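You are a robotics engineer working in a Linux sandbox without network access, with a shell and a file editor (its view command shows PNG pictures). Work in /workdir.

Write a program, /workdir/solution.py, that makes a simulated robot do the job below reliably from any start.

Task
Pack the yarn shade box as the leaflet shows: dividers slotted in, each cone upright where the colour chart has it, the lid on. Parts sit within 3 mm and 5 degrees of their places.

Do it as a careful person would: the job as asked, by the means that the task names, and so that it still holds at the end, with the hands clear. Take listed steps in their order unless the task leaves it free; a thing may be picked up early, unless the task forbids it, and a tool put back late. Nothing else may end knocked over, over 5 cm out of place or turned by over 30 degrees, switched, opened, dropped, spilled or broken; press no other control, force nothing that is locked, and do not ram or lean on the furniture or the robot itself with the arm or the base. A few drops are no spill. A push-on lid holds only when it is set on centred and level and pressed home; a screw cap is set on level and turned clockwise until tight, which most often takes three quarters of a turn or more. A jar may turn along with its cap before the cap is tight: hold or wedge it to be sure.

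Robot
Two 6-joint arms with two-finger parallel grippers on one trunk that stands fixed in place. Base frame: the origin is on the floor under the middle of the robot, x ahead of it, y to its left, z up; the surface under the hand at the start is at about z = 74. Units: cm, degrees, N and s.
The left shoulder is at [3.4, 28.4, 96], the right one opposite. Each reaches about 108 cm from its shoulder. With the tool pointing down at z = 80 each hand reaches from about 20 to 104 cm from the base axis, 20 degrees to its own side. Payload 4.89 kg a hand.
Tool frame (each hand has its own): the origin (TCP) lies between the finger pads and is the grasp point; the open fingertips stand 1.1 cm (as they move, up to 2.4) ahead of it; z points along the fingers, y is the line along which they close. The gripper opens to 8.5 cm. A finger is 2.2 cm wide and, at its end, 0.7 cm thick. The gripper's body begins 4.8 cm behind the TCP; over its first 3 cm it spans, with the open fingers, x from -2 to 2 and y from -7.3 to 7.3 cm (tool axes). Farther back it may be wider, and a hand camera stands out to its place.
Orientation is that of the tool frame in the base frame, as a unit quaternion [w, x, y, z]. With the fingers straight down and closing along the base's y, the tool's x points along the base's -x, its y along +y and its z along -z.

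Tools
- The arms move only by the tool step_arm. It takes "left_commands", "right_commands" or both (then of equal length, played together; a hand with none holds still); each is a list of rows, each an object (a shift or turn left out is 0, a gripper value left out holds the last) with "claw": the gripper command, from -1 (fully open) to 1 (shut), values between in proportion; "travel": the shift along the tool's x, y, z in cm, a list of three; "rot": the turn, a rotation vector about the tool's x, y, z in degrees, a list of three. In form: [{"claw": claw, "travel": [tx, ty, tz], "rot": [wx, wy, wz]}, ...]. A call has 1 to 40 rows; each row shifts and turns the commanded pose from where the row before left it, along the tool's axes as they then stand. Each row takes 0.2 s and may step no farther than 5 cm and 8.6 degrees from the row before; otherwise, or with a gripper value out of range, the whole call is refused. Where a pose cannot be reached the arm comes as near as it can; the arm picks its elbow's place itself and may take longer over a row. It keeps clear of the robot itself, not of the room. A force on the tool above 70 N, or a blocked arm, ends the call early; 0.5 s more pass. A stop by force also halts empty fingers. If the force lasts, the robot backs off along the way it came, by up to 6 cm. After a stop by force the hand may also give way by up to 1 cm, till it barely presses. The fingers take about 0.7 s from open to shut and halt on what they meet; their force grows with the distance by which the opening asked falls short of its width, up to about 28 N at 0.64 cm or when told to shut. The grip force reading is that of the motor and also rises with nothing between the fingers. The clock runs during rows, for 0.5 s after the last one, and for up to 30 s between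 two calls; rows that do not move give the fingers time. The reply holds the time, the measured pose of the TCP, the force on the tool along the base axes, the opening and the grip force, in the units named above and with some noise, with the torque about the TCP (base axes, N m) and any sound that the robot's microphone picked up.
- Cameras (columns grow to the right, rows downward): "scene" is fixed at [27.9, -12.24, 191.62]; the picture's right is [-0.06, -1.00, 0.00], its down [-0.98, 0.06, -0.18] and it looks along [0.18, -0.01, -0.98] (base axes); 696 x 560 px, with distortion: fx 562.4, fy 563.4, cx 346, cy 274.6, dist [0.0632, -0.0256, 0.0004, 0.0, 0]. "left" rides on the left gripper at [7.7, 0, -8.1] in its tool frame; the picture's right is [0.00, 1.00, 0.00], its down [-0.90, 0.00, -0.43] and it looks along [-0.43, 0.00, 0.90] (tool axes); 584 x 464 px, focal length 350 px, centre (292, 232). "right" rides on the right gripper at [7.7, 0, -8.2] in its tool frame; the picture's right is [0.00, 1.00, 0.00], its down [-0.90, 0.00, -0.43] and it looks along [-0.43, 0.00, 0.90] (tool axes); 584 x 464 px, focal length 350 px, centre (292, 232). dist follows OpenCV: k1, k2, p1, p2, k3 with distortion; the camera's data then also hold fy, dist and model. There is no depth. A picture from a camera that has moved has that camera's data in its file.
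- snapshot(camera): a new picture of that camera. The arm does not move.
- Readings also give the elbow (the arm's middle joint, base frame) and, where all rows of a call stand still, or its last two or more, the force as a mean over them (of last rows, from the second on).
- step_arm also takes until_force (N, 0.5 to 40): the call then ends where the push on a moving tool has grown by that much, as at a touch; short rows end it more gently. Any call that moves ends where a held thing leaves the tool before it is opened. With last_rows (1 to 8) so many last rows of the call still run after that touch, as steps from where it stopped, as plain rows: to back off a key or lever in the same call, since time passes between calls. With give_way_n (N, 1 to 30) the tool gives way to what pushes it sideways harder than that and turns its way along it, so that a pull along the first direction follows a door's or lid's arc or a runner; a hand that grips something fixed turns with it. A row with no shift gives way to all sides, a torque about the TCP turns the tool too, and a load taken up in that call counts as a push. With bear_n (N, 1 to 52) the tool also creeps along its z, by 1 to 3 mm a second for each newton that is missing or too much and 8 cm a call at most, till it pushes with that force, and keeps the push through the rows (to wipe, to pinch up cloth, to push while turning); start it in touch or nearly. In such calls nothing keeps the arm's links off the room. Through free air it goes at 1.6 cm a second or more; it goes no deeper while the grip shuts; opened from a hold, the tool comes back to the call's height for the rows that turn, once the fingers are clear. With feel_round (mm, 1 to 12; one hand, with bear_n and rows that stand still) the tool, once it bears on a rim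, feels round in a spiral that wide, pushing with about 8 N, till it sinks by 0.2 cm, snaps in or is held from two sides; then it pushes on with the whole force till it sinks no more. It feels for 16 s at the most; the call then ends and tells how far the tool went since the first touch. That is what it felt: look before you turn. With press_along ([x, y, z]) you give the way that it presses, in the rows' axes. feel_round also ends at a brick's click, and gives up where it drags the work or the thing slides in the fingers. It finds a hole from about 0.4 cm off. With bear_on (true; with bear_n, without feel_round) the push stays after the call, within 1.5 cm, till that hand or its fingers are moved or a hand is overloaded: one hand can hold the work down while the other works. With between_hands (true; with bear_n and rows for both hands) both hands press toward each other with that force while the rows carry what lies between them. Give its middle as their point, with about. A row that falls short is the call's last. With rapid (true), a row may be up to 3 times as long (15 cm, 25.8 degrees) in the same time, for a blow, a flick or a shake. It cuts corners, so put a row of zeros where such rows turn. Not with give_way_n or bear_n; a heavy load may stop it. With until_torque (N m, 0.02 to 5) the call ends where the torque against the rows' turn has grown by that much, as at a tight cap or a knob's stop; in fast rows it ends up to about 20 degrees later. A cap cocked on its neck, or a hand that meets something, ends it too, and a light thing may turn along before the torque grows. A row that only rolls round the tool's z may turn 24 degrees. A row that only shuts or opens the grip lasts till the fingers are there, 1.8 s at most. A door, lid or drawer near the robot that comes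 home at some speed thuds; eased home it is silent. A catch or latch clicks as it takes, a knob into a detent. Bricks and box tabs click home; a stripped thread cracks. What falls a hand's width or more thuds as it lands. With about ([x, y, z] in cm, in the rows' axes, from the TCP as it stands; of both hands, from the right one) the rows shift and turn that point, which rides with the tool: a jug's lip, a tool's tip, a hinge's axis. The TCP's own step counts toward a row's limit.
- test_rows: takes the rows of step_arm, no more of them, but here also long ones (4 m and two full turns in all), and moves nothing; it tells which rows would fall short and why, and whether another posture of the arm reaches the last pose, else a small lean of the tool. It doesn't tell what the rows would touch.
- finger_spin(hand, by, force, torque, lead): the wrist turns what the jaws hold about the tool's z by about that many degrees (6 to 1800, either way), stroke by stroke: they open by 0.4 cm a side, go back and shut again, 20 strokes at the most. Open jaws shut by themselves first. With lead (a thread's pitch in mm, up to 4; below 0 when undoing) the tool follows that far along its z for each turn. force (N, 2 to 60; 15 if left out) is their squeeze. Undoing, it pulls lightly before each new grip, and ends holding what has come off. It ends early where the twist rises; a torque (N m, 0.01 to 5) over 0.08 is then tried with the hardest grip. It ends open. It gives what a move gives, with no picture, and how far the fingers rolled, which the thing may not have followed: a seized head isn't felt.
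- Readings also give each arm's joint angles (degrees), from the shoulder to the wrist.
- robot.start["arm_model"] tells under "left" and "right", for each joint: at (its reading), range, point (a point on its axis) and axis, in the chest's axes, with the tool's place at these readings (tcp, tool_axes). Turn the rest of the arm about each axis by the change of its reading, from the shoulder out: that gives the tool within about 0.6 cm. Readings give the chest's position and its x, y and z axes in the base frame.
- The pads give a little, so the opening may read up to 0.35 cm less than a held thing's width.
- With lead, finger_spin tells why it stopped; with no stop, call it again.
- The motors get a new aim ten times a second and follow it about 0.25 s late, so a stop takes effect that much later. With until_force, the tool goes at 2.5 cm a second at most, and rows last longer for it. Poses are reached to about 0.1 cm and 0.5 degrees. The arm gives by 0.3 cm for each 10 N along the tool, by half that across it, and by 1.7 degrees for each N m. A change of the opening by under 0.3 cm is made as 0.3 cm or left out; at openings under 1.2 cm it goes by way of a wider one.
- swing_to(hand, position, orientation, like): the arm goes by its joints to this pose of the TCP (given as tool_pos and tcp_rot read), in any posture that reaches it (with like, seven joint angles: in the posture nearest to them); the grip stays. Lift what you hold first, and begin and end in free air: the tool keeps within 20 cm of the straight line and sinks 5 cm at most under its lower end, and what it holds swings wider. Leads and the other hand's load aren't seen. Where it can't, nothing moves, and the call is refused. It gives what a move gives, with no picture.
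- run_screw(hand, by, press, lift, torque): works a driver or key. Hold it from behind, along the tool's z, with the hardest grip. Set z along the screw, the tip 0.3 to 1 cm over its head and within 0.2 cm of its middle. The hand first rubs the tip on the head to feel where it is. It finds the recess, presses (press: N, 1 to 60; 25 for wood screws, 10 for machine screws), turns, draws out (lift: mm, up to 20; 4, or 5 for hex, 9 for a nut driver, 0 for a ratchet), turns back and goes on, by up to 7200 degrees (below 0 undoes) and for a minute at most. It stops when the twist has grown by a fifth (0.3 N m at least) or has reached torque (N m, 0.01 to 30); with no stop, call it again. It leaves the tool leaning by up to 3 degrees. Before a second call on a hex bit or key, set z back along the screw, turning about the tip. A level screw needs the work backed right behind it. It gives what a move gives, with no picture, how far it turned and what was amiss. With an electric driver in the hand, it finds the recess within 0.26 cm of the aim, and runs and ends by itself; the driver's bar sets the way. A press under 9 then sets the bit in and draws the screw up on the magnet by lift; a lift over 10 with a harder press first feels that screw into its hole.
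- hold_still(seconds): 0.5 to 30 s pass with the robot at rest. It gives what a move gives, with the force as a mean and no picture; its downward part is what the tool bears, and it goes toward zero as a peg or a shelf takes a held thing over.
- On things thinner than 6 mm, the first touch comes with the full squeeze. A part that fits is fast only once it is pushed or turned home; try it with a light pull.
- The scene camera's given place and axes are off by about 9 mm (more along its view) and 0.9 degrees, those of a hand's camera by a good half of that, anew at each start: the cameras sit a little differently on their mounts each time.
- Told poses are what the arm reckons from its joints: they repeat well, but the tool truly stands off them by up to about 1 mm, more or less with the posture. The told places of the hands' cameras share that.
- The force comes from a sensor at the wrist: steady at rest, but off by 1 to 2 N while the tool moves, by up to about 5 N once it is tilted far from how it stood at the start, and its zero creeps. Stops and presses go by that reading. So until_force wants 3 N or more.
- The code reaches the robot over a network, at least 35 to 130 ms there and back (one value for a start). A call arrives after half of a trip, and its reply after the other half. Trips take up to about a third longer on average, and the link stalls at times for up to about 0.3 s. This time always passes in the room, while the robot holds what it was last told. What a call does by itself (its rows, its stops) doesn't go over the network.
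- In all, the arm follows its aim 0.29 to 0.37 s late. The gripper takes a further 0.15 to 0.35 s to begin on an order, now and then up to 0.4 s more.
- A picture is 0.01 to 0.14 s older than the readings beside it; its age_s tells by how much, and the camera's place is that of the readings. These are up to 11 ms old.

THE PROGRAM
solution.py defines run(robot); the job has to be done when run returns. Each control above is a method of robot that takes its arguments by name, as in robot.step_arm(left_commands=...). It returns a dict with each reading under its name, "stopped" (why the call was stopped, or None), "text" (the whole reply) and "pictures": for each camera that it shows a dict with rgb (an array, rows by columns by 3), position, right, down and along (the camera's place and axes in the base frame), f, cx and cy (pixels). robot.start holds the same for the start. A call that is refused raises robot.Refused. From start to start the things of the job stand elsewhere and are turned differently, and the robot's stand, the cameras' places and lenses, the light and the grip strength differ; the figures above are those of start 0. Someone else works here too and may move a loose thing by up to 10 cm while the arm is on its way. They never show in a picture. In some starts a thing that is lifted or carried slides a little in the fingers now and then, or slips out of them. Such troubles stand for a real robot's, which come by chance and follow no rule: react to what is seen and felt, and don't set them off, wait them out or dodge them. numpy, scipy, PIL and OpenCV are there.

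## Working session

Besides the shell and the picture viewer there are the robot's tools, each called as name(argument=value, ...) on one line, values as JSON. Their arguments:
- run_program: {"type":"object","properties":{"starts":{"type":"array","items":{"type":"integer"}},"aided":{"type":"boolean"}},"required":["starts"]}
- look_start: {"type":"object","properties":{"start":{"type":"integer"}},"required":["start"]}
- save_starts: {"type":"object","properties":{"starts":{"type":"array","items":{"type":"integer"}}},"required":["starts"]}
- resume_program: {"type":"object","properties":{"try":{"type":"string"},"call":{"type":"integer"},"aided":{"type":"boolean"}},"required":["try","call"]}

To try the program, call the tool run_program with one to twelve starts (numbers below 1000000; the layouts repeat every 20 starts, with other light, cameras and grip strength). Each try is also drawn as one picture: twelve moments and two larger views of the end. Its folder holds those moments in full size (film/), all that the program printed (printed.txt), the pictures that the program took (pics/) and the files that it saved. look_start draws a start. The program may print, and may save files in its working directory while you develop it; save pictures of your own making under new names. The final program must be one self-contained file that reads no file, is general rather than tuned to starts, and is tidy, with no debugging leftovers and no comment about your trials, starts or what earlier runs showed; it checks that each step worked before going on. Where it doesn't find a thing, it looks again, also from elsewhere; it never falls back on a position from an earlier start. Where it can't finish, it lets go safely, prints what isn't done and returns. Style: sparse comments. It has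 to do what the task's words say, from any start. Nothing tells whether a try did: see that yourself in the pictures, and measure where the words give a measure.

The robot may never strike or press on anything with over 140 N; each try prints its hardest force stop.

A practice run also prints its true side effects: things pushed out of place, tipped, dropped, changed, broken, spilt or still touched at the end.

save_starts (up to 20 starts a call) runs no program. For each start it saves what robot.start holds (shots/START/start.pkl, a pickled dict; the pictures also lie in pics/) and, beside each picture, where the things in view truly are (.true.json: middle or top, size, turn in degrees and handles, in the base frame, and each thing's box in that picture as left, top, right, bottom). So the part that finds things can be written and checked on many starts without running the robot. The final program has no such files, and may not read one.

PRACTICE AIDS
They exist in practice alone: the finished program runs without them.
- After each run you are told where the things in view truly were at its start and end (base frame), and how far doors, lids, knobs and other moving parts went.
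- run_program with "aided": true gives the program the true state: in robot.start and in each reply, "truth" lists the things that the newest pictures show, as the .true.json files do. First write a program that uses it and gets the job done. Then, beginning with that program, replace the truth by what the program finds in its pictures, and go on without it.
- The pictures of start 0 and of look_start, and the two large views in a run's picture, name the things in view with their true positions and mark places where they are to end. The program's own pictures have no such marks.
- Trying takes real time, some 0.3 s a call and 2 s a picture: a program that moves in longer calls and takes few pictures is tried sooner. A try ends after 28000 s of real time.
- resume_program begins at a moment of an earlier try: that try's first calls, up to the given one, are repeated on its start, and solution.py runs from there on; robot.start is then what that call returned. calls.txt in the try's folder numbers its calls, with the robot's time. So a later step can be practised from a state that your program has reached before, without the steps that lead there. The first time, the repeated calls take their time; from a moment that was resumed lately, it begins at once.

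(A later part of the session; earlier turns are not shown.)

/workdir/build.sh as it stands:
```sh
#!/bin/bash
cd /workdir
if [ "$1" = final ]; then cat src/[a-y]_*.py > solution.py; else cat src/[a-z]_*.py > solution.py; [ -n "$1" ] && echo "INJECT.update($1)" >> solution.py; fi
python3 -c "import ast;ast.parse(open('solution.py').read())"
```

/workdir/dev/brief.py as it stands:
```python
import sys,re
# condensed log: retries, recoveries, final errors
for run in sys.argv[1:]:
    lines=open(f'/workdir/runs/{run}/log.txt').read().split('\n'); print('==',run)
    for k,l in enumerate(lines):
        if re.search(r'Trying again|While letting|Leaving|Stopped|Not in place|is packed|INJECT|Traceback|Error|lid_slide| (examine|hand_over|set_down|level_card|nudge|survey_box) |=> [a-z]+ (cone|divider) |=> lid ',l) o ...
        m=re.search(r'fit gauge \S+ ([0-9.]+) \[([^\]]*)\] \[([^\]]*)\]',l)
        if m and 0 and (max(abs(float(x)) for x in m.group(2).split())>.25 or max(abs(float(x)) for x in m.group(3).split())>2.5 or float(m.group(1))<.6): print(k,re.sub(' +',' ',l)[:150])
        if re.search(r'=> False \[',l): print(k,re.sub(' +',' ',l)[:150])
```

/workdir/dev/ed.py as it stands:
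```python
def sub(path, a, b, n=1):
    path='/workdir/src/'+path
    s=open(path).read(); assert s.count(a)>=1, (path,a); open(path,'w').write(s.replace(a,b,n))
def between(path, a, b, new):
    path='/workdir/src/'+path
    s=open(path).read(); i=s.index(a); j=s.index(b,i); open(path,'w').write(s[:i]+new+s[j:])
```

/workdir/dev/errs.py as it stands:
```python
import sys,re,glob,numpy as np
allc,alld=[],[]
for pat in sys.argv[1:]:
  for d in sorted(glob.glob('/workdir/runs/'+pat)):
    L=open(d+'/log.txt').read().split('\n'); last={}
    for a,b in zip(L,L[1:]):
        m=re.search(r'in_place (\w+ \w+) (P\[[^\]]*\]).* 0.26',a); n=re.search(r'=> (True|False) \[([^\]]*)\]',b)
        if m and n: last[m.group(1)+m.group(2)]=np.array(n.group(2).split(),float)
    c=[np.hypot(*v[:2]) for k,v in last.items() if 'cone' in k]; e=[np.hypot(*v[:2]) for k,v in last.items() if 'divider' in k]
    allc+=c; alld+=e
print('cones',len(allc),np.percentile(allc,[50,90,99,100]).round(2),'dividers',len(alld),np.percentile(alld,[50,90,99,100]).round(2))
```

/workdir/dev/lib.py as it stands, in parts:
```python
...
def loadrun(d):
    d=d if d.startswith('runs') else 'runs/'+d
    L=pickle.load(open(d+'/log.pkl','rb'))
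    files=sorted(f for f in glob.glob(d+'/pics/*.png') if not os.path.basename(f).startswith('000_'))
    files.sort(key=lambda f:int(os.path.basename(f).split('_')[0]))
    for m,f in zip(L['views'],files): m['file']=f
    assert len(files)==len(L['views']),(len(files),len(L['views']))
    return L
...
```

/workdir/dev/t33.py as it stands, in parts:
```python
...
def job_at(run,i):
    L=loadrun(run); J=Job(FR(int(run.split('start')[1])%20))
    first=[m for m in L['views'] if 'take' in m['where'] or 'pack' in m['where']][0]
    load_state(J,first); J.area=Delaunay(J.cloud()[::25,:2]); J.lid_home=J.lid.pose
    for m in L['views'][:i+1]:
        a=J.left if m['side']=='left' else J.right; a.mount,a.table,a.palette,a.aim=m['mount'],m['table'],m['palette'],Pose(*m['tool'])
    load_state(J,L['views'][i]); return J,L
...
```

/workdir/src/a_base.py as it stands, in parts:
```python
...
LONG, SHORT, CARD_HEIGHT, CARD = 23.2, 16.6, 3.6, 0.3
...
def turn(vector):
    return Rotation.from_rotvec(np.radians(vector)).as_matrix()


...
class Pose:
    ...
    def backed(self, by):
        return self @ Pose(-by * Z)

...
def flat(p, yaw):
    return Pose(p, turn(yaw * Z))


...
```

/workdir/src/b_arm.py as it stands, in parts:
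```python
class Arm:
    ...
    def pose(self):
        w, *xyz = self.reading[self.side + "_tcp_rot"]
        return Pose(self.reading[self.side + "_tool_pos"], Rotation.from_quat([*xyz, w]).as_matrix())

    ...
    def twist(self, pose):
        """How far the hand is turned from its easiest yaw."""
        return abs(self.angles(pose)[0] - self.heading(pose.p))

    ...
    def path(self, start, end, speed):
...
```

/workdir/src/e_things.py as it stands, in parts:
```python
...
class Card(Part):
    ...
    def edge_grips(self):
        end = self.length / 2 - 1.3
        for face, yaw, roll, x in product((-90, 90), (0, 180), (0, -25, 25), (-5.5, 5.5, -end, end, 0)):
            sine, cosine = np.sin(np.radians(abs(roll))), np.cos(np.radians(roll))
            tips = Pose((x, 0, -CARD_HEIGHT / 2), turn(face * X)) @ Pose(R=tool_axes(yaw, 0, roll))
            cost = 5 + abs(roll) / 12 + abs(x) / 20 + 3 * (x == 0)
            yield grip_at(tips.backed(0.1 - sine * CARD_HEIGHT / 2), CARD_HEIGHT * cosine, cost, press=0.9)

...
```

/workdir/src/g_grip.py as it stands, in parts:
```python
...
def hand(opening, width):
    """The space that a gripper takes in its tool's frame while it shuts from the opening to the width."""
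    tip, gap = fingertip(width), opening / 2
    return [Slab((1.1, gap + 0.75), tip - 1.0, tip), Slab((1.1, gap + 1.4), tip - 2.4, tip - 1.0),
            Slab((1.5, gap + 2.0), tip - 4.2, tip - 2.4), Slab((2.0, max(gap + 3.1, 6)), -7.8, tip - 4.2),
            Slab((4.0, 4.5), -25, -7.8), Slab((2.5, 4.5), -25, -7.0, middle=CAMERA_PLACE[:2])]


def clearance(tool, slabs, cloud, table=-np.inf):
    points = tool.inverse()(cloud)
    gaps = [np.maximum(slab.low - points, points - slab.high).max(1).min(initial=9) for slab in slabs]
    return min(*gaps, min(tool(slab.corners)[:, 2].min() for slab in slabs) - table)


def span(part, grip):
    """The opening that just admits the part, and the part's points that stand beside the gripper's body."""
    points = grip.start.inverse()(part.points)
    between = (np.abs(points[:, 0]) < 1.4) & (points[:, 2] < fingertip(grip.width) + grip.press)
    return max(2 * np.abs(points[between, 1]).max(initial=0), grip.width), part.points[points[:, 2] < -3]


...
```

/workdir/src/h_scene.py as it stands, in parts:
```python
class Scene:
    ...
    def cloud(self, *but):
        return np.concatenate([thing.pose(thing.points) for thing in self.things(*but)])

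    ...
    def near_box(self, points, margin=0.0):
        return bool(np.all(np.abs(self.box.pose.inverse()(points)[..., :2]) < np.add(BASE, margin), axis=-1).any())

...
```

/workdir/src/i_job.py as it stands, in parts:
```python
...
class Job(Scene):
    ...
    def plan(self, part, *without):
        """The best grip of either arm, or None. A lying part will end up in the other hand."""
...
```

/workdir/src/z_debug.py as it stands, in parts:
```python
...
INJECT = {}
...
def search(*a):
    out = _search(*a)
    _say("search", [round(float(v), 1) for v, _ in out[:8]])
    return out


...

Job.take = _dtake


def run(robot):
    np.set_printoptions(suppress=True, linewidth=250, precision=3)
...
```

```bash
cd /workdir; python3 dev/brief.py 028_start12 | cut -c1-200 | head -70
```

```text
== 028_start12
1  3.2 survey_box left
6  36.8 survey_box right
24  82.6 INJECT drop of long divider at row 13
25 Trying again: the long divider slipped out
29  88.8 examine right [ 58.1 -23.4 77. ] long divider
37  102.8 => long divider True (array([ 56.46, -28.39, 74.66]), 'up', array([0.55, 0.8 , 0.24]), 'yaw 145') true [56.5, -28.4, 74.6] tilt 75 yaw -34.0 err [-0.04 0.01 0.06]
82 Trying again: there was no room to grip the long divider
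86  160.5 examine right [ 56.5 -28.4 77. ] long divider
90  177.8 => long divider True (array([ 56.41, -28.38, 74.65]), 'up', array([0.55, 0.8 , 0.24]), 'yaw 146') true [56.4, -28.4, 74.6] tilt 75 yaw -34.0 err [0.01 0.02 0.05]
94 Trying again: there was no room to grip the long divider
98  177.8 examine right [ 56.4 -28.4 77. ] long divider
102  194.5 => long divider True (array([ 56.4 , -28.37, 74.65]), 'up', array([0.55, 0.8 , 0.24]), 'yaw 146') true [56.4, -28.4, 74.6] tilt 75 yaw -34.0 err [-0. 0.03 0.05]
106 Trying again: there was no room to grip the long divider
110  194.5 examine right [ 56.4 -28.4 77. ] long divider
114  211.2 => long divider True (array([ 56.4 , -28.38, 74.64]), 'up', array([0.55, 0.8 , 0.24]), 'yaw 146') true [56.4, -28.4, 74.6] tilt 75 yaw -34.0 err [0. 0.02 0.04]
118 Trying again: there was no room to grip the long divider
122  211.2 examine right [ 56.4 -28.4 77. ] long divider
126  228.1 => long divider True (array([ 56.39, -28.38, 74.65]), 'up', array([0.55, 0.8 , 0.24]), 'yaw 146') true [56.4, -28.4, 74.6] tilt 75 yaw -34.0 err [-0.01 0.02 0.05]
130 Trying again: there was no room to grip the long divider
134  228.1 examine right [ 56.4 -28.4 77. ] long divider
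138  244.8 => long divider True (array([ 56.4 , -28.39, 74.67]), 'up', array([0.55, 0.8 , 0.25]), 'yaw 146') true [56.4, -28.4, 74.6] tilt 75 yaw -34.0 err [-0. 0.01 0.07]
142 Trying again: there was no room to grip the long divider
146  244.8 examine right [ 56.4 -28.4 77. ] long divider
150  261.9 => long divider True (array([ 56.38, -28.38, 74.67]), 'up', array([0.55, 0.8 , 0.24]), 'yaw 146') true [56.4, -28.4, 74.6] tilt 75 yaw -34.0 err [-0.02 0.02 0.07]
154 Trying again: there was no room to grip the long divider
158  261.9 examine right [ 56.4 -28.4 77. ] long divider
162  278.7 => long divider True (array([ 56.39, -28.39, 74.63]), 'up', array([0.55, 0.8 , 0.24]), 'yaw 146') true [56.4, -28.4, 74.6] tilt 75 yaw -34.0 err [-0.01 0.01 0.03]
166 Trying again: there was no room to grip the long divider
170  278.7 examine right [ 56.4 -28.4 77. ] long divider
174  295.6 => long divider True (array([ 56.4 , -28.39, 74.65]), 'up', array([0.55, 0.8 , 0.24]), 'yaw 146') true [56.4, -28.4, 74.6] tilt 75 yaw -34.0 err [-0. 0.01 0.05]
178 Trying again: there was no room to grip the long divider
182  295.6 examine right [ 56.4 -28.4 77. ] long divider
186  312.6 => long divider True (array([ 56.4 , -28.37, 74.65]), 'up', array([0.55, 0.8 , 0.24]), 'yaw 146') true [56.4, -28.4, 74.6] tilt 75 yaw -34.0 err [0. 0.03 0.05]
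190 Trying again: there was no room to grip the long divider
194  312.6 examine right [ 56.4 -28.4 77. ] long divider
198  329.3 => long divider True (array([ 56.4 , -28.39, 74.63]), 'up', array([0.55, 0.8 , 0.24]), 'yaw 146') true [56.4, -28.4, 74.6] tilt 75 yaw -34.0 err [0. 0.01 0.03]
202 Trying again: there was no room to grip the long divider
206  329.3 examine right [ 56.4 -28.4 77. ] long divider
210  346.0 => long divider True (array([ 56.41, -28.37, 74.62]), 'up', array([0.55, 0.8 , 0.24]), 'yaw 146') true [56.4, -28.4, 74.6] tilt 75 yaw -34.0 err [0.01 0.03 0.02]
214 Trying again: there was no room to grip the long divider
218  346.0 examine right [ 56.4 -28.4 77. ] long divider
222  362.8 => long divider True (array([ 56.4 , -28.39, 74.67]), 'up', array([0.55, 0.8 , 0.24]), 'yaw 146') true [56.4, -28.4, 74.6] tilt 75 yaw -34.0 err [-0. 0.01 0.07]
226 Trying again: there was no room to grip the long divider
230  362.8 examine right [ 56.4 -28.4 77. ] long divider
234  379.7 => long divider True (array([ 56.4 , -28.37, 74.63]), 'up', array([0.55, 0.8 , 0.24]), 'yaw 146') true [56.4, -28.4, 74.6] tilt 75 yaw -34.0 err [0. 0.03 0.03]
238 Trying again: there was no room to grip the long divider
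240 Stopped: a step kept failing
242 Not in place: long divider, short divider, short divider, short divider, red cone, orange cone, yellow cone, green cone, teal cone, blue cone, purple cone, pink cone, brown cone, grey cone, black 
```

```bash
cd /workdir && sed -n 76,84p runs/028_start12/log.txt | cut -c1-160; cat dev/show.py; python3 - <<'EOF'
import pickle
L=pickle.load(open('/workdir/runs/028_start12/log.pkl','rb'))
print([(i,round(m['time']),m['where'][1]) for i,m in enumerate(L['views'])][14:40])
EOF
```

```text
 160.5 pack long divider
 160.5   in_place long divider P[0.   2.85 4.4 ][0. 0. 0.]
 160.5     => True [ 0.   -0.04  0.  ] true [63.7, -15.0, 76.6] tilt 0 yaw 13.0 err [ 0.01 -0.02  0.04] ([63.1, -12.3, 76.2], -167.0, array([ 63.1 , -12.28,  74
 160.5 pack long divider
 160.5   in_place long divider P[ 0.   -2.85  4.4 ][0. 0. 0.]
 160.5   take long divider
 160.5     make_room long divider
Trying again: there was no room to grip the long divider
 160.5 withdraw
from lib import *
L=loadrun(sys.argv[1])
if len(sys.argv)==2:
    for i,m in enumerate(L['views']): print(i,m['side'][0],m['time'],'/'.join(m['where']),m['tool'][0],m['opening'])
else:
    idx=[]
    for a in sys.argv[4:]:
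        idx+=list(range(int(a.split(':')[0]),int(a.split(':')[1]))) if ':' in a else [int(a)]
    cv2.imwrite('dev/a.png',mont([L['views'][i]['file'] for i in idx],int(sys.argv[2]),float(sys.argv[3]),idx))
[(14, 57, 'prepare'), (15, 62, 'scan'), (16, 66, 'scan'), (17, 70, 'take'), (18, 74, 'take'), (19, 79, 'take'), (20, 93, 'examine'), (21, 97, 'examine'), (22, 99, 'examine'), (23, 103, 'examine'), (24, 110, 'take'), (25, 114, 'take'), (26, 119, 'take'), (27, 128, 'put_card'), (28, 160, 'put_card'), (29, 168, 'examine'), (30, 172, 'examine'), (31, 174, 'examine'), (32, 178, 'examine'), (33, 185, 'examine'), (34, 188, 'examine'), (35, 191, 'examine'), (36, 194, 'examine'), (37, 201, 'examine'), (38, 205, 'examine'), (39, 208, 'examine')]
```

```bash
cd /workdir && python3 dev/show.py 028_start12 2 1.0 29:33
```

```text
(no output)
```

View /workdir/dev/a.png

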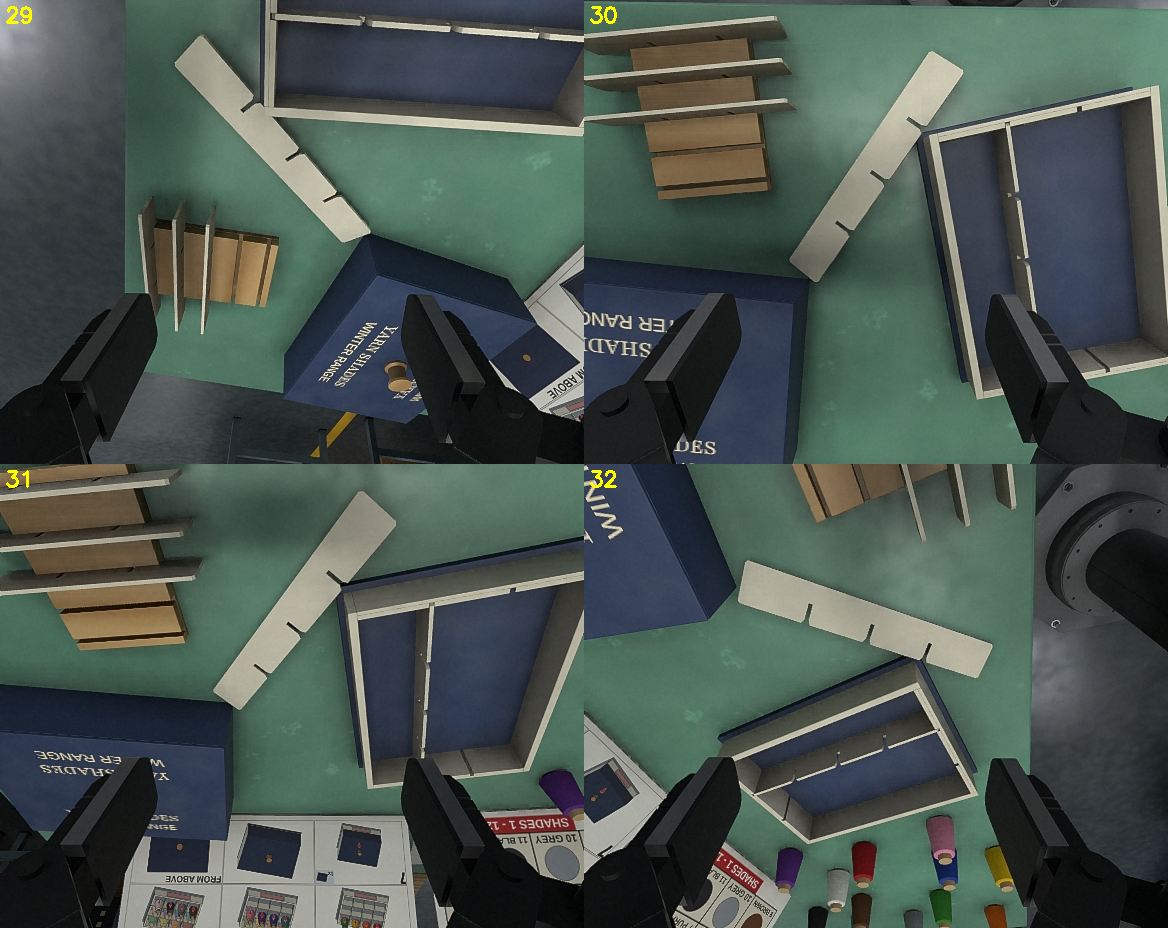

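```bash
cd /workdir && cat > dev/slips.py <<'EOF'
import glob,re,pickle,numpy as np
for d in sorted(glob.glob('/workdir/runs/0*_start*')):
    try: L=open(d+'/log.txt').read().split('\n')
    except: continue
    last=None
    for k,l in enumerate(L):
        m=re.search(r"\.\. \w+ \['move', 'feel'\] \[\] \[([^\]]*)\]",l)
        if m and 'weight' in L[k+1]: last=np.array(m.group(1).split(),float)
        if 'held thing left' in l and 'INJECT' not in ' '.join(L[k-2:k]):
            p=np.array(re.search(r"one'\] \[([^\]]*)\]",l).group(1).split(),float)
            print(d[-11:],re.search(r"\['\w+', '\w+'\]",l).group(0),L[k+1][14:45],None if last is None else (p-last).round(1))
EOF
python3 dev/slips.py; cat > dev/t43.py <<'EOF'
from t33 import *
J,L=job_at('028_start12',33); part=[c for c in J.cards if c.pose.R[2,2]<.5][0]; part.sure=True
arm=J.right; cloud=J.cloud(part); print(J.plan(part))
for g in part.grips:
    tool=part.pose@g.start
    if tool.lean<52 and g.press and arm.twist(tool)<90:
        w,b=span(part,g); print(g.start.p.round(1),round(tool.lean),round(g.cost,1),round(w,2),[round(clearance(tool,hand(w+m,g.width),np.r_[cloud,part.pose(b)],t),2) for m in (1.6,.8) for t in (arm.table,-np.inf)])
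EOF
python3 dev/t43.py
```

```text
None
[-5.5  2.4 -1.8] 14 5.3 3.6 [np.float64(-0.1), np.float64(1.43), np.float64(-0.01), np.float64(1.43)]
[ 5.5  2.4 -1.8] 14 5.3 3.6 [np.float64(-0.66), np.float64(-0.66), np.float64(-0.66), np.float64(-0.66)]
[-10.3   2.4  -1.8] 14 5.5 3.6 [np.float64(-0.21), np.float64(-0.21), np.float64(-0.21), np.float64(-0.21)]
[10.3  2.4 -1.8] 14 5.5 3.6 [np.float64(-0.11), np.float64(1.01), np.float64(-0.01), np.float64(1.05)]
[ 0.   2.4 -1.8] 14 8.0 3.6 [np.float64(-0.1), np.float64(0.95), np.float64(-0.01), np.float64(1.22)]
[-5.5  1.5 -1.1] 11 7.4 3.26 [np.float64(-0.63), np.float64(2.12), np.float64(-0.56), np.float64(2.12)]
[ 5.5  1.5 -1.1] 11 7.4 3.26 [np.float64(-0.94), np.float64(-0.94), np.float64(-0.94), np.float64(-0.94)]
[-10.3   1.5  -1.1] 11 7.6 3.26 [np.float64(-0.63), np.float64(-0.21), np.float64(-0.56), np.float64(-0.21)]
[10.3  1.5 -1.1] 11 7.6 3.26 [np.float64(-0.73), np.float64(-0.73), np.float64(-0.73), np.float64(-0.73)]
[-0.   1.5 -1.1] 11 10.1 3.26 [np.float64(-0.64), np.float64(-0.64), np.float64(-0.64), np.float64(-0.64)]
[-5.5  1.5 -2.5] 39 7.4 3.26 [np.float64(-1.9), np.float64(-1.1), np.float64(-1.65), np.float64(-1.1)]
[ 5.5  1.5 -2.5] 39 7.4 3.26 [np.float64(-1.91), np.float64(-0.42), np.float64(-1.65), np.float64(-0.15)]
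[-10.3   1.5  -2.5] 39 7.6 3.26 [np.float64(-1.9), np.float64(-0.21), np.float64(-1.65), np.float64(-0.21)]
[10.3  1.5 -2.5] 39 7.6 3.26 [np.float64(-1.91), np.float64(1.42), np.float64(-1.65), np.float64(1.6)]
[ 0.   1.5 -2.5] 39 10.1 3.26 [np.float64(-1.9), np.float64(-1.33), np.float64(-1.65), np.float64(-1.33)]Traceback (most recent call last):
  File "/workdir/dev/slips.py", line 11, in <module>
    print(d[-11:],re.search(r"\['\w+', '\w+'\]",l).group(0),L[k+1][14:45],None if last is None else (p-last).round(1))
                  ^^^^^^^^^^^^^^^^^^^^^^^^^^^^^^^^^^^^^^
AttributeError: 'NoneType' object has no attribute 'group'
```

```bash
cd /workdir && sed -i "s/print(d\[-11:\],re.search(r\"\\\\\['\\\\w+', '\\\\w+'\\\\\]\",l).group(0),/print(d[-11:],/" dev/slips.py && python3 - <<'EOF'
import glob,re,numpy as np
for d in sorted(glob.glob('/workdir/runs/0*_start*')):
    try: L=open(d+'/log.txt').read().split('\n')
    except: continue
    last=None
    for k,l in enumerate(L[:-1]):
        m=re.search(r"\.\. \w+ \['move', 'feel'\] \[\] \[([^\]]*)\]",l)
        if m and 'weight' in L[k+1]: last=np.array(m.group(1).split(),float)
        if 'held thing left' in l and 'INJECT' not in ' '.join(L[k-2:k]):
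            q=re.search(r"one'\] \[([^\]]*)\]",l)
            if q:
                p=np.array(q.group(1).split(),float)
                print(d[-11:],l[:7],L[k+1][14:45],None if last is None else (p-last).round(1), p[2])
EOF
```

```text
/007_start2    !! 4 ne was dropped 419.1 None 89.0
/007_start3    !! 7 [-0.01  0.04 -4.01] [0.41 0.08  None 84.86
/008_start8    !! 7 vider was dropped 71.4 None 86.77
009_start12    !! 2  placed 0 [ 53.514 -34.052  76. None 86.94
/013_start2  781.5  the black cone slipped out None 88.4
014_start12  526.0  the pink cone slipped out [-0.1 -5.1  6.3] 88.56
014_start12  638.0  the black cone slipped out [ -7.8 -12.2   6.3] 88.65
/014_start3  135.3  the long divider slipped out [ 3.  -0.1  0.9] 81.3
/014_start3  170.1  the long divider slipped out [ 0.1 -0.   4.7] 86.14
/015_start2  431.8  go: the arm was stopped [3.  0.4 3.9] 84.38
016_start10  227.5  go: the arm was stopped [ 3.  -0.   4.7] 85.21
025_start23  420.2  the red cone slipped out [  2.1 -10.6   6.3] 88.48
025_start23  465.1  the orange cone slipped out [ 0.3 -0.6  6.4] 88.56
025_start24  307.6  the short divider slipped out [0.9 2.1 5.7] 86.5
025_start24  590.1  the pink cone slipped out [ -2.4 -16.6   6.4] 88.63
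025_start31  417.1  the yellow cone slipped out [-7.  -8.7  6.2] 88.61
025_start31  967.9  go: the brown cone slipped out [ 0.  -0.   6.3] 88.59
026_start35  213.0  the short divider slipped out [0.4 4.  5.8] 86.15
027_start42  461.1  the green cone slipped out [-1.3 -2.5  6.3] 88.52
027_start42  744.4  the lid slipped out [-0.  -0.   5.6] 91.02
027_start43  467.2  the teal cone slipped out [-16.1 -32.7   6.3] 88.55
028_start17  394.6  go: the arm was stopped [3.  0.1 4. ] 84.38
/028_start5  814.5  the brown cone slipped out [ 7.3 -8.4  6.3] 88.5
```

```bash
cd /workdir && n=$(grep -n "394.6" runs/028_start17/log.txt | head -1 | cut -d: -f1); sed -n $((n-22)),$((n+22))p runs/028_start17/log.txt | grep -v "fit " | cut -c1-260
```

```text
 368.0       !! right ['move', 'feel'] ['TOUCH'] [59.12  0.46 78.53] 0.29 [-1.3, -1.1, 2.9] [-0.06, -0.05, -0.03]
 368.0       => True
 376.9     in_place short divider P[-5.7  0.   4.4][ 0.  0. 90.]
 376.9       => True [0.   0.03 0.  ] true [59.1, 1.2, 76.6] tilt 0 yaw -89.0 err [ 0.05  0.   -0.12] ([64.9, 1.3, 76.2], 1.0, array([64.88,  1.27, 73.88]), 0.6)
 376.9 pack short divider
 376.9   in_place short divider P[-5.7  0.   4.4][ 0.  0. 90.]
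 376.9     => True [0.   0.03 0.  ] true [59.1, 1.2, 76.6] tilt 0 yaw -89.0 err [ 0.05  0.   -0.12] ([64.9, 1.3, 76.2], 1.0, array([64.88,  1.27, 73.88]), 0.6)
 376.9 pack short divider
 376.9   in_place short divider P[0.  0.  4.4][ 0.  0. 90.]
 376.9   take short divider
 380.3     seize Plan(1.4 right short divider open 1.9 w 0.3 at [-0.7  0.   0.3] ang [90.  0.  0.])
 391.1     hoist right 2
 393.4       .. right ['move', 'feel'] [] [ 38.72 -26.83  80.55] 0.0 [-0.64, -0.44, 1.14] [0.07, -0.1, -0.03]
Trying again: the short divider slipped out
 393.4 withdraw
 394.6   !! right ['move', 'withdraw'] ['stopped in row 3 (right hand): the held thing left the tool; the commanded pose is now the measured one'] [ 38.74 -26.88  84.38] 0.0 [-0.7, -0.1, -0.5] [0.02, -0.1, -0.02]
While letting go: the arm was stopped
 394.6 pack short divider
 394.6   hunt short divider
 394.6     examine right [ 38.7 -26.2  77. ] short divider
 411.9       identify [v55,v56,v57,v58] short divider [ 38.7 -26.2  77. ]
 411.9         search [2.0, 1.0, 1.0, 0.8, 0.8, -0.2]
 411.9         => short divider True (array([ 38.71, -26.26,  76.37]), 'up', array([0., 0., 1.]), 'yaw 90') true [38.7, -26.2, 76.4] tilt 0 yaw -90.0 err [ 0.01 -0.06 -0.03]
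 411.9   in_place short divider P[0.  0.  4.4][ 0.  0. 90.]
 411.9   take short divider
 417.7     seize Plan(1.3 right short divider open 1.9 w 0.3 at [-0.7  0.   0.3] ang [90.  0.  0.])
```

```bash
cd /workdir && python3 - <<'EOF'
import sys
sys.path.insert(0,'dev')
from ed import sub, between
sub('e_things.py','''        for face, yaw, roll, x in product((-90, 90), (0, 180), (0, -25, 25), (-5.5, 5.5, -end, end, 0)):
''','''        for face, yaw, roll, x in product((-90, 90), (0, 180), range(-24, 25, 8), (-5.5, 5.5, -end, end, 0)):
''')
sub('e_things.py','''tips.backed(0.1 - sine * CARD_HEIGHT / 2), CARD_HEIGHT * cosine, cost, press=0.9)''','''tips.backed(0.3 - sine * CARD_HEIGHT / 2), CARD_HEIGHT * cosine, cost, press=1.1)''')
sub('z_debug.py','''Job.take = _dtake
''','''Job.take = _dtake
_close = Job.close
Job.close = lambda self: INJECT.get("stop") or _close(self)
''')
EOF
python3 dev/t43.py | head -1; ./build.sh 'Card=0.7,stop=1,seed=7'; cat > dev/t44.py <<'EOF'
from t33 import *
# share of flat-lying dividers near other things for which no grip is found
rng=np.random.default_rng(0); n=bad=0
for run in ('028_start12','028_start5','028_start3'):
    L=loadrun(run); i=[k for k,m in enumerate(L['views']) if 'take' in m['where']][0]
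    J,L=job_at(run,i)
    for part in (J.cards[0],J.cards[2]):
        old=part.pose; tree=cKDTree(J.cloud(part)); k=0
        while k<12:
            c=old.p+rng.random()*(J.box.pose.p-old.p)+rng.normal(0,3,3); c[2]=74.15
            part.pose=flat(c,rng.uniform(0,360))@Pose(R=turn(90*X))@Pose(1.8*Z)
            d=tree.query(part.pose(part.points))[0].min()
            if .25<d and not J.near_box(part.pose(part.points)):
                k+=1; n+=1; p=J.plan(part); bad+=p is None
                if p is None: print(run,part.name,round(d,1),c.round(0))
        part.pose=old
print(bad,n)
EOF
timeout 500 python3 dev/t44.py
```

```text
Plan(cost=np.float64(6.933728617101864), arm=<lib.Arm object at 0x7fea0858fed0>, part=<lib.Card object at 0x7fea07cf4690>, grip=Grip(start=<lib.Pose object at 0x7fea0760d130>, seat=<lib.Pose object at 0x7fea0760cd10>, width=np.float64(3.5649650474696535), cost=5.941666666666667, press=1.1), opening=np.float64(5.164965047469654))
028_start5 long divider 0.3 [ 64. -21.  74.]
028_start5 long divider 0.3 [ 62. -25.  74.]
028_start5 long divider 0.3 [ 61. -25.  74.]
028_start5 long divider 0.3 [ 61. -21.  74.]
028_start5 long divider 0.3 [ 70. -22.  74.]
028_start5 long divider 0.3 [ 73. -22.  74.]
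028_start5 long divider 0.3 [ 65. -24.  74.]
028_start5 long divider 0.3 [ 67. -24.  74.]
028_start5 short divider 0.3 [ 68. -21.  74.]
9 72
```

run_program(starts=[12,5,1,9,11,15,13,19], aided=true)

```text
start 12: the program ran to its end; ended at 476 s after 251 calls; force stops 0; side effects: none; picture: runs/029_start12/film.png
truly, at the start (base frame, cm): shade box middle [63.1, -12.2, 76.2], turned -167.0 degrees; long divider middle [54.7, -43.1, 76.4], turned -84.0 degrees; long divider middle [57.7, -42.8, 76.4], turned -84.0 degrees; short divider middle [45.7, -44.0, 76.4], turned -84.0 degrees; short divider middle [48.7, -43.7, 76.4], turned -84.0 degrees; short divider middle [51.7, -43.4, 76.4], turned -84.0 degrees; sample cone middle [67.6, 9.2, 77.0], turned 40.0 degrees; sample cone middle [48.6, 38.0, 77.0], turned -54.0 degrees; sample cone middle [47.1, 15.6, 77.0], turned 8.0 degrees; sample cone middle [58.2, 28.7, 77.0], turned -166.0 degrees; sample cone middle [75.5, 34.9, 77.0], turned 55.0 degrees; sample cone middle [55.4, 13.1, 77.0], turned -54.0 degrees; sample cone middle [79.7, 8.1, 77.0], turned -58.0 degrees; sample cone middle [55.0, 5.2, 77.0], turned 139.0 degrees; sample cone middle [73.0, 26.7, 77.0], turned -36.0 degrees; sample cone middle [64.8, 36.5, 77.0], turned -37.0 degrees
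truly, at the end (base frame, cm): shade box middle [63.0, -12.3, 76.2], turned -167.0 degrees; long divider middle [63.6, -15.1, 76.6], turned 13.0 degrees; long divider middle [62.3, -9.5, 76.6], turned 13.0 degrees; short divider middle [68.5, -11.0, 76.6], turned 103.0 degrees; short divider middle [62.9, -12.3, 76.6], turned 103.0 degrees; short divider middle [57.4, -13.6, 76.6], turned 103.0 degrees; sample cone middle [48.6, 38.0, 77.0], turned -54.0 degrees; sample cone middle [47.1, 15.6, 77.0], turned 8.0 degrees; sample cone middle [58.2, 28.7, 77.0], turned -166.0 degrees; sample cone middle [55.4, 13.1, 77.0], turned -54.0 degrees; sample cone middle [55.0, 5.2, 77.0], turned 139.0 degrees; box lid middle [75.3, -47.6, 78.5], turned 85.0 degrees; strip rack middle [51.8, -43.4, 74.8], turned -84.0 degrees
3 retries; Not in place: red cone, orange cone, yellow cone, green cone, teal cone, blue cone, purple cone, pink cone, brown cone, grey cone, black cone, white cone, lid

start 5: the program ran to its end; ended at 507 s after 277 calls; force stops 0; side effects: none; picture: runs/029_start5/film.png
truly, at the start (base frame, cm): shade box middle [69.0, -5.0, 76.2], turned -90.0 degrees; long divider middle [61.3, -33.3, 76.4], turned -87.0 degrees; long divider middle [64.3, -33.1, 76.4], turned -87.0 degrees; short divider middle [52.4, -33.7, 76.4], turned -87.0 degrees; short divider middle [55.4, -33.6, 76.4], turned -87.0 degrees; short divider middle [58.4, -33.4, 76.4], turned -87.0 degrees; sample cone middle [84.7, 16.7, 77.0], turned -123.0 degrees; sample cone middle [59.5, 33.9, 77.0], turned -100.0 degrees; sample cone middle [63.0, 45.8, 77.0], turned -67.0 degrees; sample cone middle [85.2, -10.3, 77.0], turned 179.0 degrees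; sample cone middle [79.9, 34.5, 77.0], turned 26.0 degrees; sample cone middle [55.2, 1.1, 77.0], turned -163.0 degrees; sample cone middle [82.9, 0.0, 77.0], turned 100.0 degrees; sample cone middle [50.3, 25.8, 77.0], turned 130.0 degrees; sample cone middle [56.1, 11.7, 77.0], turned -168.0 degrees; sample cone middle [62.1, 19.2, 77.0], turned -158.0 degrees
truly, at the end (base frame, cm): shade box middle [69.0, -5.3, 76.2], turned -90.0 degrees; long divider middle [71.8, -5.3, 76.6], turned 90.0 degrees; long divider middle [66.1, -5.3, 76.6], turned 90.0 degrees; short divider middle [69.0, -5.3, 76.6], turned 180.0 degrees; short divider middle [68.9, -11.1, 76.6], turned 0.0 degrees; sample cone middle [84.7, 16.7, 77.0], turned -123.0 degrees; sample cone middle [59.5, 33.9, 77.0], turned -100.0 degrees; sample cone middle [63.0, 45.8, 77.0], turned -67.0 degrees; sample cone middle [85.2, -10.3, 77.0], turned 179.0 degrees; sample cone middle [79.9, 34.5, 77.0], turned 26.0 degrees; sample cone middle [55.2, 1.1, 77.0], turned -163.0 degrees; sample cone middle [82.9, 0.0, 77.0], turned 100.0 degrees; sample cone middle [50.3, 25.8, 77.0], turned 130.0 degrees; sample cone middle [56.1, 11.7, 77.0], turned -168.0 degrees; sample cone middle [62.1, 19.2, 77.0], turned -158.0 degrees; sample cone middle [72.6, 20.0, 77.0], turned -134.0 degrees
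3 retries; Not in place: red cone, orange cone, yellow cone, green cone, teal cone, blue cone, purple cone, pink cone, brown cone, grey cone, black cone, white cone, lid

start 1: the program ran to its end; ended at 555 s after 290 calls; force stops 0; side effects: none; picture: runs/029_start1/film.png
truly, at the start (base frame, cm): shade box middle [67.7, 5.3, 76.2], turned -87.0 degrees; long divider middle [59.9, -22.6, 76.4], turned -98.0 degrees; long divider middle [62.9, -23.0, 76.4], turned -98.0 degrees; short divider middle [51.0, -21.2, 76.4], turned -98.0 degrees; short divider middle [54.0, -21.7, 76.4], turned -98.0 degrees; short divider middle [57.0, -22.1, 76.4], turned -98.0 degrees; sample cone middle [81.2, 36.6, 77.0], turned -170.0 degrees; sample cone middle [59.7, 39.8, 77.0], turned -108.0 degrees; sample cone middle [83.2, 23.5, 77.0], turned -69.0 degrees; sample cone middle [52.4, 11.3, 77.0], turned -20.0 degrees; sample cone middle [70.9, 34.3, 77.0], turned -65.0 degrees; sample cone middle [56.2, 26.6, 77.0], turned -98.0 degrees; sample cone middle [89.0, 3.3, 77.0], turned 59.0 degrees; sample cone middle [69.2, 47.7, 77.0], turned 17.0 degrees; sample cone middle [67.8, 26.2, 77.0], turned 127.0 degrees; sample cone middle [82.1, 46.3, 77.0], turned -124.0 degrees
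truly, at the end (base frame, cm): shade box middle [67.7, 5.1, 76.2], turned -87.0 degrees; long divider middle [70.6, 5.3, 76.6], turned -87.0 degrees; long divider middle [64.9, 5.0, 76.6], turned -87.0 degrees; short divider middle [68.0, -0.6, 76.6], turned 3.0 degrees; short divider middle [67.8, 5.2, 76.6], turned -177.0 degrees; sample cone middle [81.2, 36.6, 77.0], turned -170.0 degrees; sample cone middle [59.7, 39.8, 77.0], turned -108.0 degrees; sample cone middle [69.2, 47.7, 77.0], turned 17.0 degrees; sample cone middle [82.1, 46.3, 77.0], turned -124.0 degrees; sample cone middle [49.0, 36.4, 77.0], turned 135.0 degrees; box lid middle [80.2, -24.4, 78.5], turned -69.0 degrees
5 retries; Not in place: red cone, orange cone, yellow cone, green cone, teal cone, blue cone, purple cone, pink cone, brown cone, grey cone, black cone, white cone, lid

start 9: the program ran to its end; ended at 544 s after 270 calls; force stops 0; side effects: none; picture: runs/029_start9/film.png
truly, at the start (base frame, cm): shade box middle [69.8, 2.1, 76.2], turned -97.0 degrees; long divider middle [60.8, -30.4, 76.4], turned -99.0 degrees; long divider middle [63.8, -30.8, 76.4], turned -99.0 degrees; short divider middle [51.9, -29.0, 76.4], turned -99.0 degrees; short divider middle [54.9, -29.5, 76.4], turned -99.0 degrees; short divider middle [57.8, -29.9, 76.4], turned -99.0 degrees; sample cone middle [68.6, 42.3, 77.0], turned 6.0 degrees; sample cone middle [80.2, 29.6, 77.0], turned -4.0 degrees; sample cone middle [62.7, 26.1, 77.0], turned 124.0 degrees; sample cone middle [50.6, 7.9, 77.0], turned 161.0 degrees; sample cone middle [53.4, 46.6, 77.0], turned -94.0 degrees; sample cone middle [53.6, -12.8, 77.0], turned 145.0 degrees; sample cone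 middle [51.8, 39.1, 77.0], turned 136.0 degrees; sample cone middle [62.8, 35.5, 77.0], turned 159.0 degrees; sample cone middle [52.5, 17.8, 77.0], turned 134.0 degrees; sample cone middle [70.6, 21.1, 77.0], turned -137.0 degrees
truly, at the end (base frame, cm): shade box middle [69.9, 3.0, 76.2], turned -95.0 degrees; long divider middle [72.7, 2.7, 76.6], turned -95.0 degrees; long divider middle [67.0, 3.3, 76.6], turned 84.0 degrees; short divider middle [69.9, 3.0, 76.6], turned 174.0 degrees; short divider middle [69.4, -2.7, 76.6], turned 175.0 degrees; sample cone middle [80.2, 29.6, 77.0], turned -4.0 degrees; sample cone middle [70.6, 21.1, 77.0], turned -137.0 degrees; sample cone middle [87.3, 22.4, 77.0], turned 170.0 degrees; box lid middle [78.0, -26.0, 78.5], turned -90.0 degrees; strip rack middle [57.8, -29.9, 74.8], turned -99.0 degrees
4 retries; Not in place: red cone, orange cone, yellow cone, green cone, teal cone, blue cone, purple cone, pink cone, brown cone, grey cone, black cone, white cone, lid

start 11: the program ran to its end; ended at 670 s after 350 calls; force stops 0; side effects: none; picture: runs/029_start11/film.png
truly, at the start (base frame, cm): shade box middle [64.9, -11.0, 76.2], turned 109.0 degrees; long divider middle [61.7, -42.5, 76.4], turned -79.0 degrees; long divider middle [64.6, -42.0, 76.4], turned -79.0 degrees; short divider middle [52.8, -44.2, 76.4], turned -79.0 degrees; short divider middle [55.8, -43.7, 76.4], turned -79.0 degrees; short divider middle [58.7, -43.1, 76.4], turned -79.0 degrees; sample cone middle [86.6, 8.4, 77.0], turned -72.0 degrees; sample cone middle [59.0, 31.6, 77.0], turned 145.0 degrees; sample cone middle [81.4, 18.4, 77.0], turned -122.0 degrees; sample cone middle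 [52.5, 8.8, 77.0], turned 42.0 degrees; sample cone middle [75.4, 33.1, 77.0], turned -76.0 degrees; sample cone middle [62.2, 24.0, 77.0], turned 166.0 degrees; sample cone middle [68.8, 25.8, 77.0], turned 95.0 degrees; sample cone middle [51.6, 22.6, 77.0], turned -165.0 degrees; sample cone middle [71.3, 43.4, 77.0], turned -130.0 degrees; sample cone middle [67.6, 15.7, 77.0], turned 4.0 degrees
truly, at the end (base frame, cm): shade box middle [64.9, -10.6, 76.2], turned 108.0 degrees; long divider middle [62.2, -11.5, 76.6], turned -72.0 degrees; long divider middle [67.6, -9.7, 76.6], turned 108.0 degrees; short divider middle [66.7, -16.0, 76.6], turned 18.0 degrees; short divider middle [64.9, -10.6, 76.6], turned 18.0 degrees; short divider middle [63.1, -5.2, 76.6], turned 19.0 degrees; sample cone middle [86.6, 8.4, 77.0], turned -72.0 degrees; sample cone middle [59.0, 31.6, 77.0], turned 145.0 degrees; sample cone middle [81.4, 18.4, 77.0], turned -122.0 degrees; sample cone middle [52.5, 8.8, 77.0], turned 42.0 degrees; sample cone middle [75.4, 33.1, 77.0], turned -76.0 degrees; sample cone middle [62.2, 24.0, 77.0], turned 166.0 degrees; sample cone middle [68.8, 25.8, 77.0], turned 95.0 degrees; sample cone middle [51.6, 22.6, 77.0], turned -165.0 degrees; sample cone middle [71.3, 43.4, 77.0], turned -130.0 degrees; sample cone middle [67.6, 15.7, 77.0], turned 4.0 degrees
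5 retries; Not in place: red cone, orange cone, yellow cone, green cone, teal cone, blue cone, purple cone, pink cone, brown cone, grey cone, black cone, white cone, lid

start 15: the program ran to its end; ended at 596 s after 305 calls; force stops 0; side effects: none; picture: runs/029_start15/film.png
truly, at the start (base frame, cm): shade box middle [60.1, -9.1, 76.2], turned -91.0 degrees; long divider middle [63.2, -37.5, 76.4], turned -96.0 degrees; long divider middle [66.2, -37.8, 76.4], turned -96.0 degrees; short divider middle [54.2, -36.5, 76.4], turned -96.0 degrees; short divider middle [57.2, -36.8, 76.4], turned -96.0 degrees; short divider middle [60.2, -37.1, 76.4], turned -96.0 degrees; sample cone middle [81.0, 12.5, 77.0], turned -1.0 degrees; sample cone middle [71.0, 22.6, 77.0], turned 117.0 degrees; sample cone middle [62.8, 37.6, 77.0], turned -156.0 degrees; sample cone middle [62.6, 21.5, 77.0], turned -19.0 degrees; sample cone middle [82.8, 20.6, 77.0], turned -173.0 degrees; sample cone middle [62.8, 10.4, 77.0], turned -151.0 degrees; sample cone middle [59.9, 29.4, 77.0], turned -121.0 degrees; sample cone middle [78.6, -1.1, 77.0], turned 9.0 degrees; sample cone middle [54.2, 40.0, 77.0], turned -69.0 degrees; sample cone middle [79.3, 28.5, 77.0], turned -169.0 degrees
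truly, at the end (base frame, cm): shade box middle [60.3, -8.6, 76.2], turned -90.0 degrees; long divider middle [63.2, -8.6, 76.6], turned -90.0 degrees; long divider middle [57.5, -8.6, 76.6], turned -90.0 degrees; short divider middle [60.3, -2.9, 76.6], turned 0.0 degrees; short divider middle [60.3, -8.6, 76.6], turned 0.0 degrees; short divider middle [60.3, -14.3, 76.6], turned -1.0 degrees; sample cone middle [81.0, 12.5, 77.0], turned -1.0 degrees; sample cone middle [71.0, 22.6, 77.0], turned 117.0 degrees; sample cone middle [62.8, 37.6, 77.0], turned -156.0 degrees; sample cone middle [62.6, 21.5, 77.0], turned -19.0 degrees; sample cone middle [82.8, 20.6, 77.0], turned -173.0 degrees; sample cone middle [62.8, 10.4, 77.0], turned -151.0 degrees; sample cone middle [59.9, 29.4, 77.0], turned -121.0 degrees; sample cone middle [78.6, -1.1, 77.0], turned 9.0 degrees; sample cone middle [54.2, 40.0, 77.0], turned -69.0 degrees; sample cone middle [79.3, 28.5, 77.0], turned -169.0 degrees
4 retries; Not in place: red cone, orange cone, yellow cone, green cone, teal cone, blue cone, purple cone, pink cone, brown cone, grey cone, black cone, white cone, lid

start 13: the program ran to its end; ended at 495 s after 244 calls; force stops 0; side effects: none; picture: runs/029_start13/film.png
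truly, at the start (base frame, cm): shade box middle [59.4, -4.3, 76.2], turned 1.0 degrees; long divider middle [46.3, -34.6, 76.4], turned -102.0 degrees; long divider middle [49.2, -35.2, 76.4], turned -102.0 degrees; short divider middle [37.5, -32.7, 76.4], turned -102.0 degrees; short divider middle [40.4, -33.3, 76.4], turned -102.0 degrees; short divider middle [43.4, -33.9, 76.4], turned -102.0 degrees; sample cone middle [58.2, 44.7, 77.0], turned -99.0 degrees; sample cone middle [39.3, 31.4, 77.0], turned -79.0 degrees; sample cone middle [40.9, 10.5, 77.0], turned 177.0 degrees; sample cone middle [58.1, 26.3, 77.0], turned 52.0 degrees; sample cone middle [68.8, 45.3, 77.0], turned 95.0 degrees; sample cone middle [38.6, -7.2, 77.0], turned 130.0 degrees; sample cone middle [47.1, 42.2, 77.0], turned 171.0 degrees; sample cone middle [40.9, 21.1, 77.0], turned -52.0 degrees; sample cone middle [46.3, 52.8, 77.0], turned 128.0 degrees; sample cone middle [57.6, 13.7, 77.0], turned -102.0 degrees
truly, at the end (base frame, cm): shade box middle [59.2, -4.4, 76.2], turned 1.0 degrees; long divider middle [59.2, -1.5, 76.6], turned 1.0 degrees; long divider middle [59.3, -7.2, 76.6], turned -179.0 degrees; short divider middle [53.6, -4.4, 76.6], turned -89.0 degrees; short divider middle [59.3, -4.3, 76.6], turned -89.0 degrees; short divider middle [64.9, -4.2, 76.6], turned -89.0 degrees; sample cone middle [58.2, 44.7, 77.0], turned -99.0 degrees; sample cone middle [39.3, 31.4, 77.0], turned -79.0 degrees; sample cone middle [40.9, 10.5, 77.0], turned 177.0 degrees; sample cone middle [58.1, 26.3, 77.0], turned 52.0 degrees; sample cone middle [68.8, 45.3, 77.0], turned 95.0 degrees; sample cone middle [38.6, -7.2, 77.0], turned 130.0 degrees; sample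 cone middle [47.1, 42.2, 77.0], turned 171.0 degrees; sample cone middle [40.9, 21.1, 77.0], turned -52.0 degrees; sample cone middle [46.3, 52.8, 77.0], turned 128.0 degrees; sample cone middle [57.6, 13.7, 77.0], turned -102.0 degrees
3 retries; Not in place: red cone, orange cone, yellow cone, green cone, teal cone, blue cone, purple cone, pink cone, brown cone, grey cone, black cone, white cone, lid

start 19: the program ran to its end; ended at 507 s after 267 calls; force stops 0; side effects: none; picture: runs/029_start19/film.png
truly, at the start (base frame, cm): shade box middle [61.0, -1.5, 76.2], turned -88.0 degrees; long divider middle [49.5, -30.0, 76.4], turned -92.0 degrees; long divider middle [52.5, -30.1, 76.4], turned -92.0 degrees; short divider middle [40.5, -29.8, 76.4], turned -92.0 degrees; short divider middle [43.5, -29.9, 76.4], turned -92.0 degrees; short divider middle [46.5, -30.0, 76.4], turned -92.0 degrees; sample cone middle [44.0, 49.6, 77.0], turned -70.0 degrees; sample cone middle [42.6, 40.5, 77.0], turned -83.0 degrees; sample cone middle [64.5, 27.7, 77.0], turned -44.0 degrees; sample cone middle [45.6, -10.5, 77.0], turned -115.0 degrees; sample cone middle [51.5, 16.6, 77.0], turned -69.0 degrees; sample cone middle [63.1, 17.4, 77.0], turned 43.0 degrees; sample cone middle [77.0, 11.0, 77.0], turned -90.0 degrees; sample cone middle [64.4, 43.9, 77.0], turned -133.0 degrees; sample cone middle [48.2, 30.4, 77.0], turned 109.0 degrees; sample cone middle [75.0, 20.2, 77.0], turned 150.0 degrees
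truly, at the end (base frame, cm): shade box middle [60.9, -1.5, 76.2], turned -88.0 degrees; long divider middle [63.8, -1.4, 76.6], turned 92.0 degrees; long divider middle [58.1, -1.6, 76.6], turned 92.0 degrees; short divider middle [60.7, 4.2, 76.6], turned 2.0 degrees; short divider middle [60.9, -1.5, 76.6], turned 2.0 degrees; short divider middle [61.2, -7.2, 76.6], turned 3.0 degrees; sample cone middle [44.0, 49.6, 77.0], turned -70.0 degrees; sample cone middle [42.6, 40.5, 77.0], turned -83.0 degrees; sample cone middle [64.5, 27.7, 77.0], turned -44.0 degrees; sample cone middle [45.6, -10.5, 77.0], turned -115.0 degrees; sample cone middle [51.5, 16.6, 77.0], turned -69.0 degrees; sample cone middle [63.1, 17.4, 77.0], turned 43.0 degrees; sample cone middle [77.0, 11.0, 77.0], turned -90.0 degrees; sample cone middle [64.4, 43.9, 77.0], turned -133.0 degrees; sample cone middle [48.2, 30.4, 77.0], turned 109.0 degrees; sample cone middle [75.0, 20.2, 77.0], turned 150.0 degrees
3 retries; Not in place: red cone, orange cone, yellow cone, green cone, teal cone, blue cone, purple cone, pink cone, brown cone, grey cone, black cone, white cone, lid
```

```bash
cd /workdir; grep -c "INJECT drop" runs/029_start*/log.txt | tr '\n' ' '; echo; grep -h "Trying again\|While letting\|Stopped\|Traceback" runs/029_start*/log.txt | sort | uniq -c; python3 dev/errs.py '029_*' 2>&1 | tail -1; grep -h "seize Plan" runs/029_start*/log.txt | grep -o "w [0-9.]*" | sort | uniq -c
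```

```text
runs/029_start1/log.txt:4 runs/029_start11/log.txt:3 runs/029_start12/log.txt:3 runs/029_start13/log.txt:3 runs/029_start15/log.txt:4 runs/029_start19/log.txt:3 runs/029_start5/log.txt:3 runs/029_start9/log.txt:3 
      2 Trying again: the divider needs a straighter grip
      9 Trying again: the long divider slipped out
      2 Trying again: the short divider is not where it was
     17 Trying again: the short divider slipped out
IndexError: index -1 is out of bounds for axis 0 with size 0
     69 w 0.3
     13 w 3.6
```

```bash
cd /workdir && ./build.sh 'Cone=0.5,Lid=1,seed=11' && tail -1 solution.py
```

```text
INJECT.update(Cone=0.5,Lid=1,seed=11)
```

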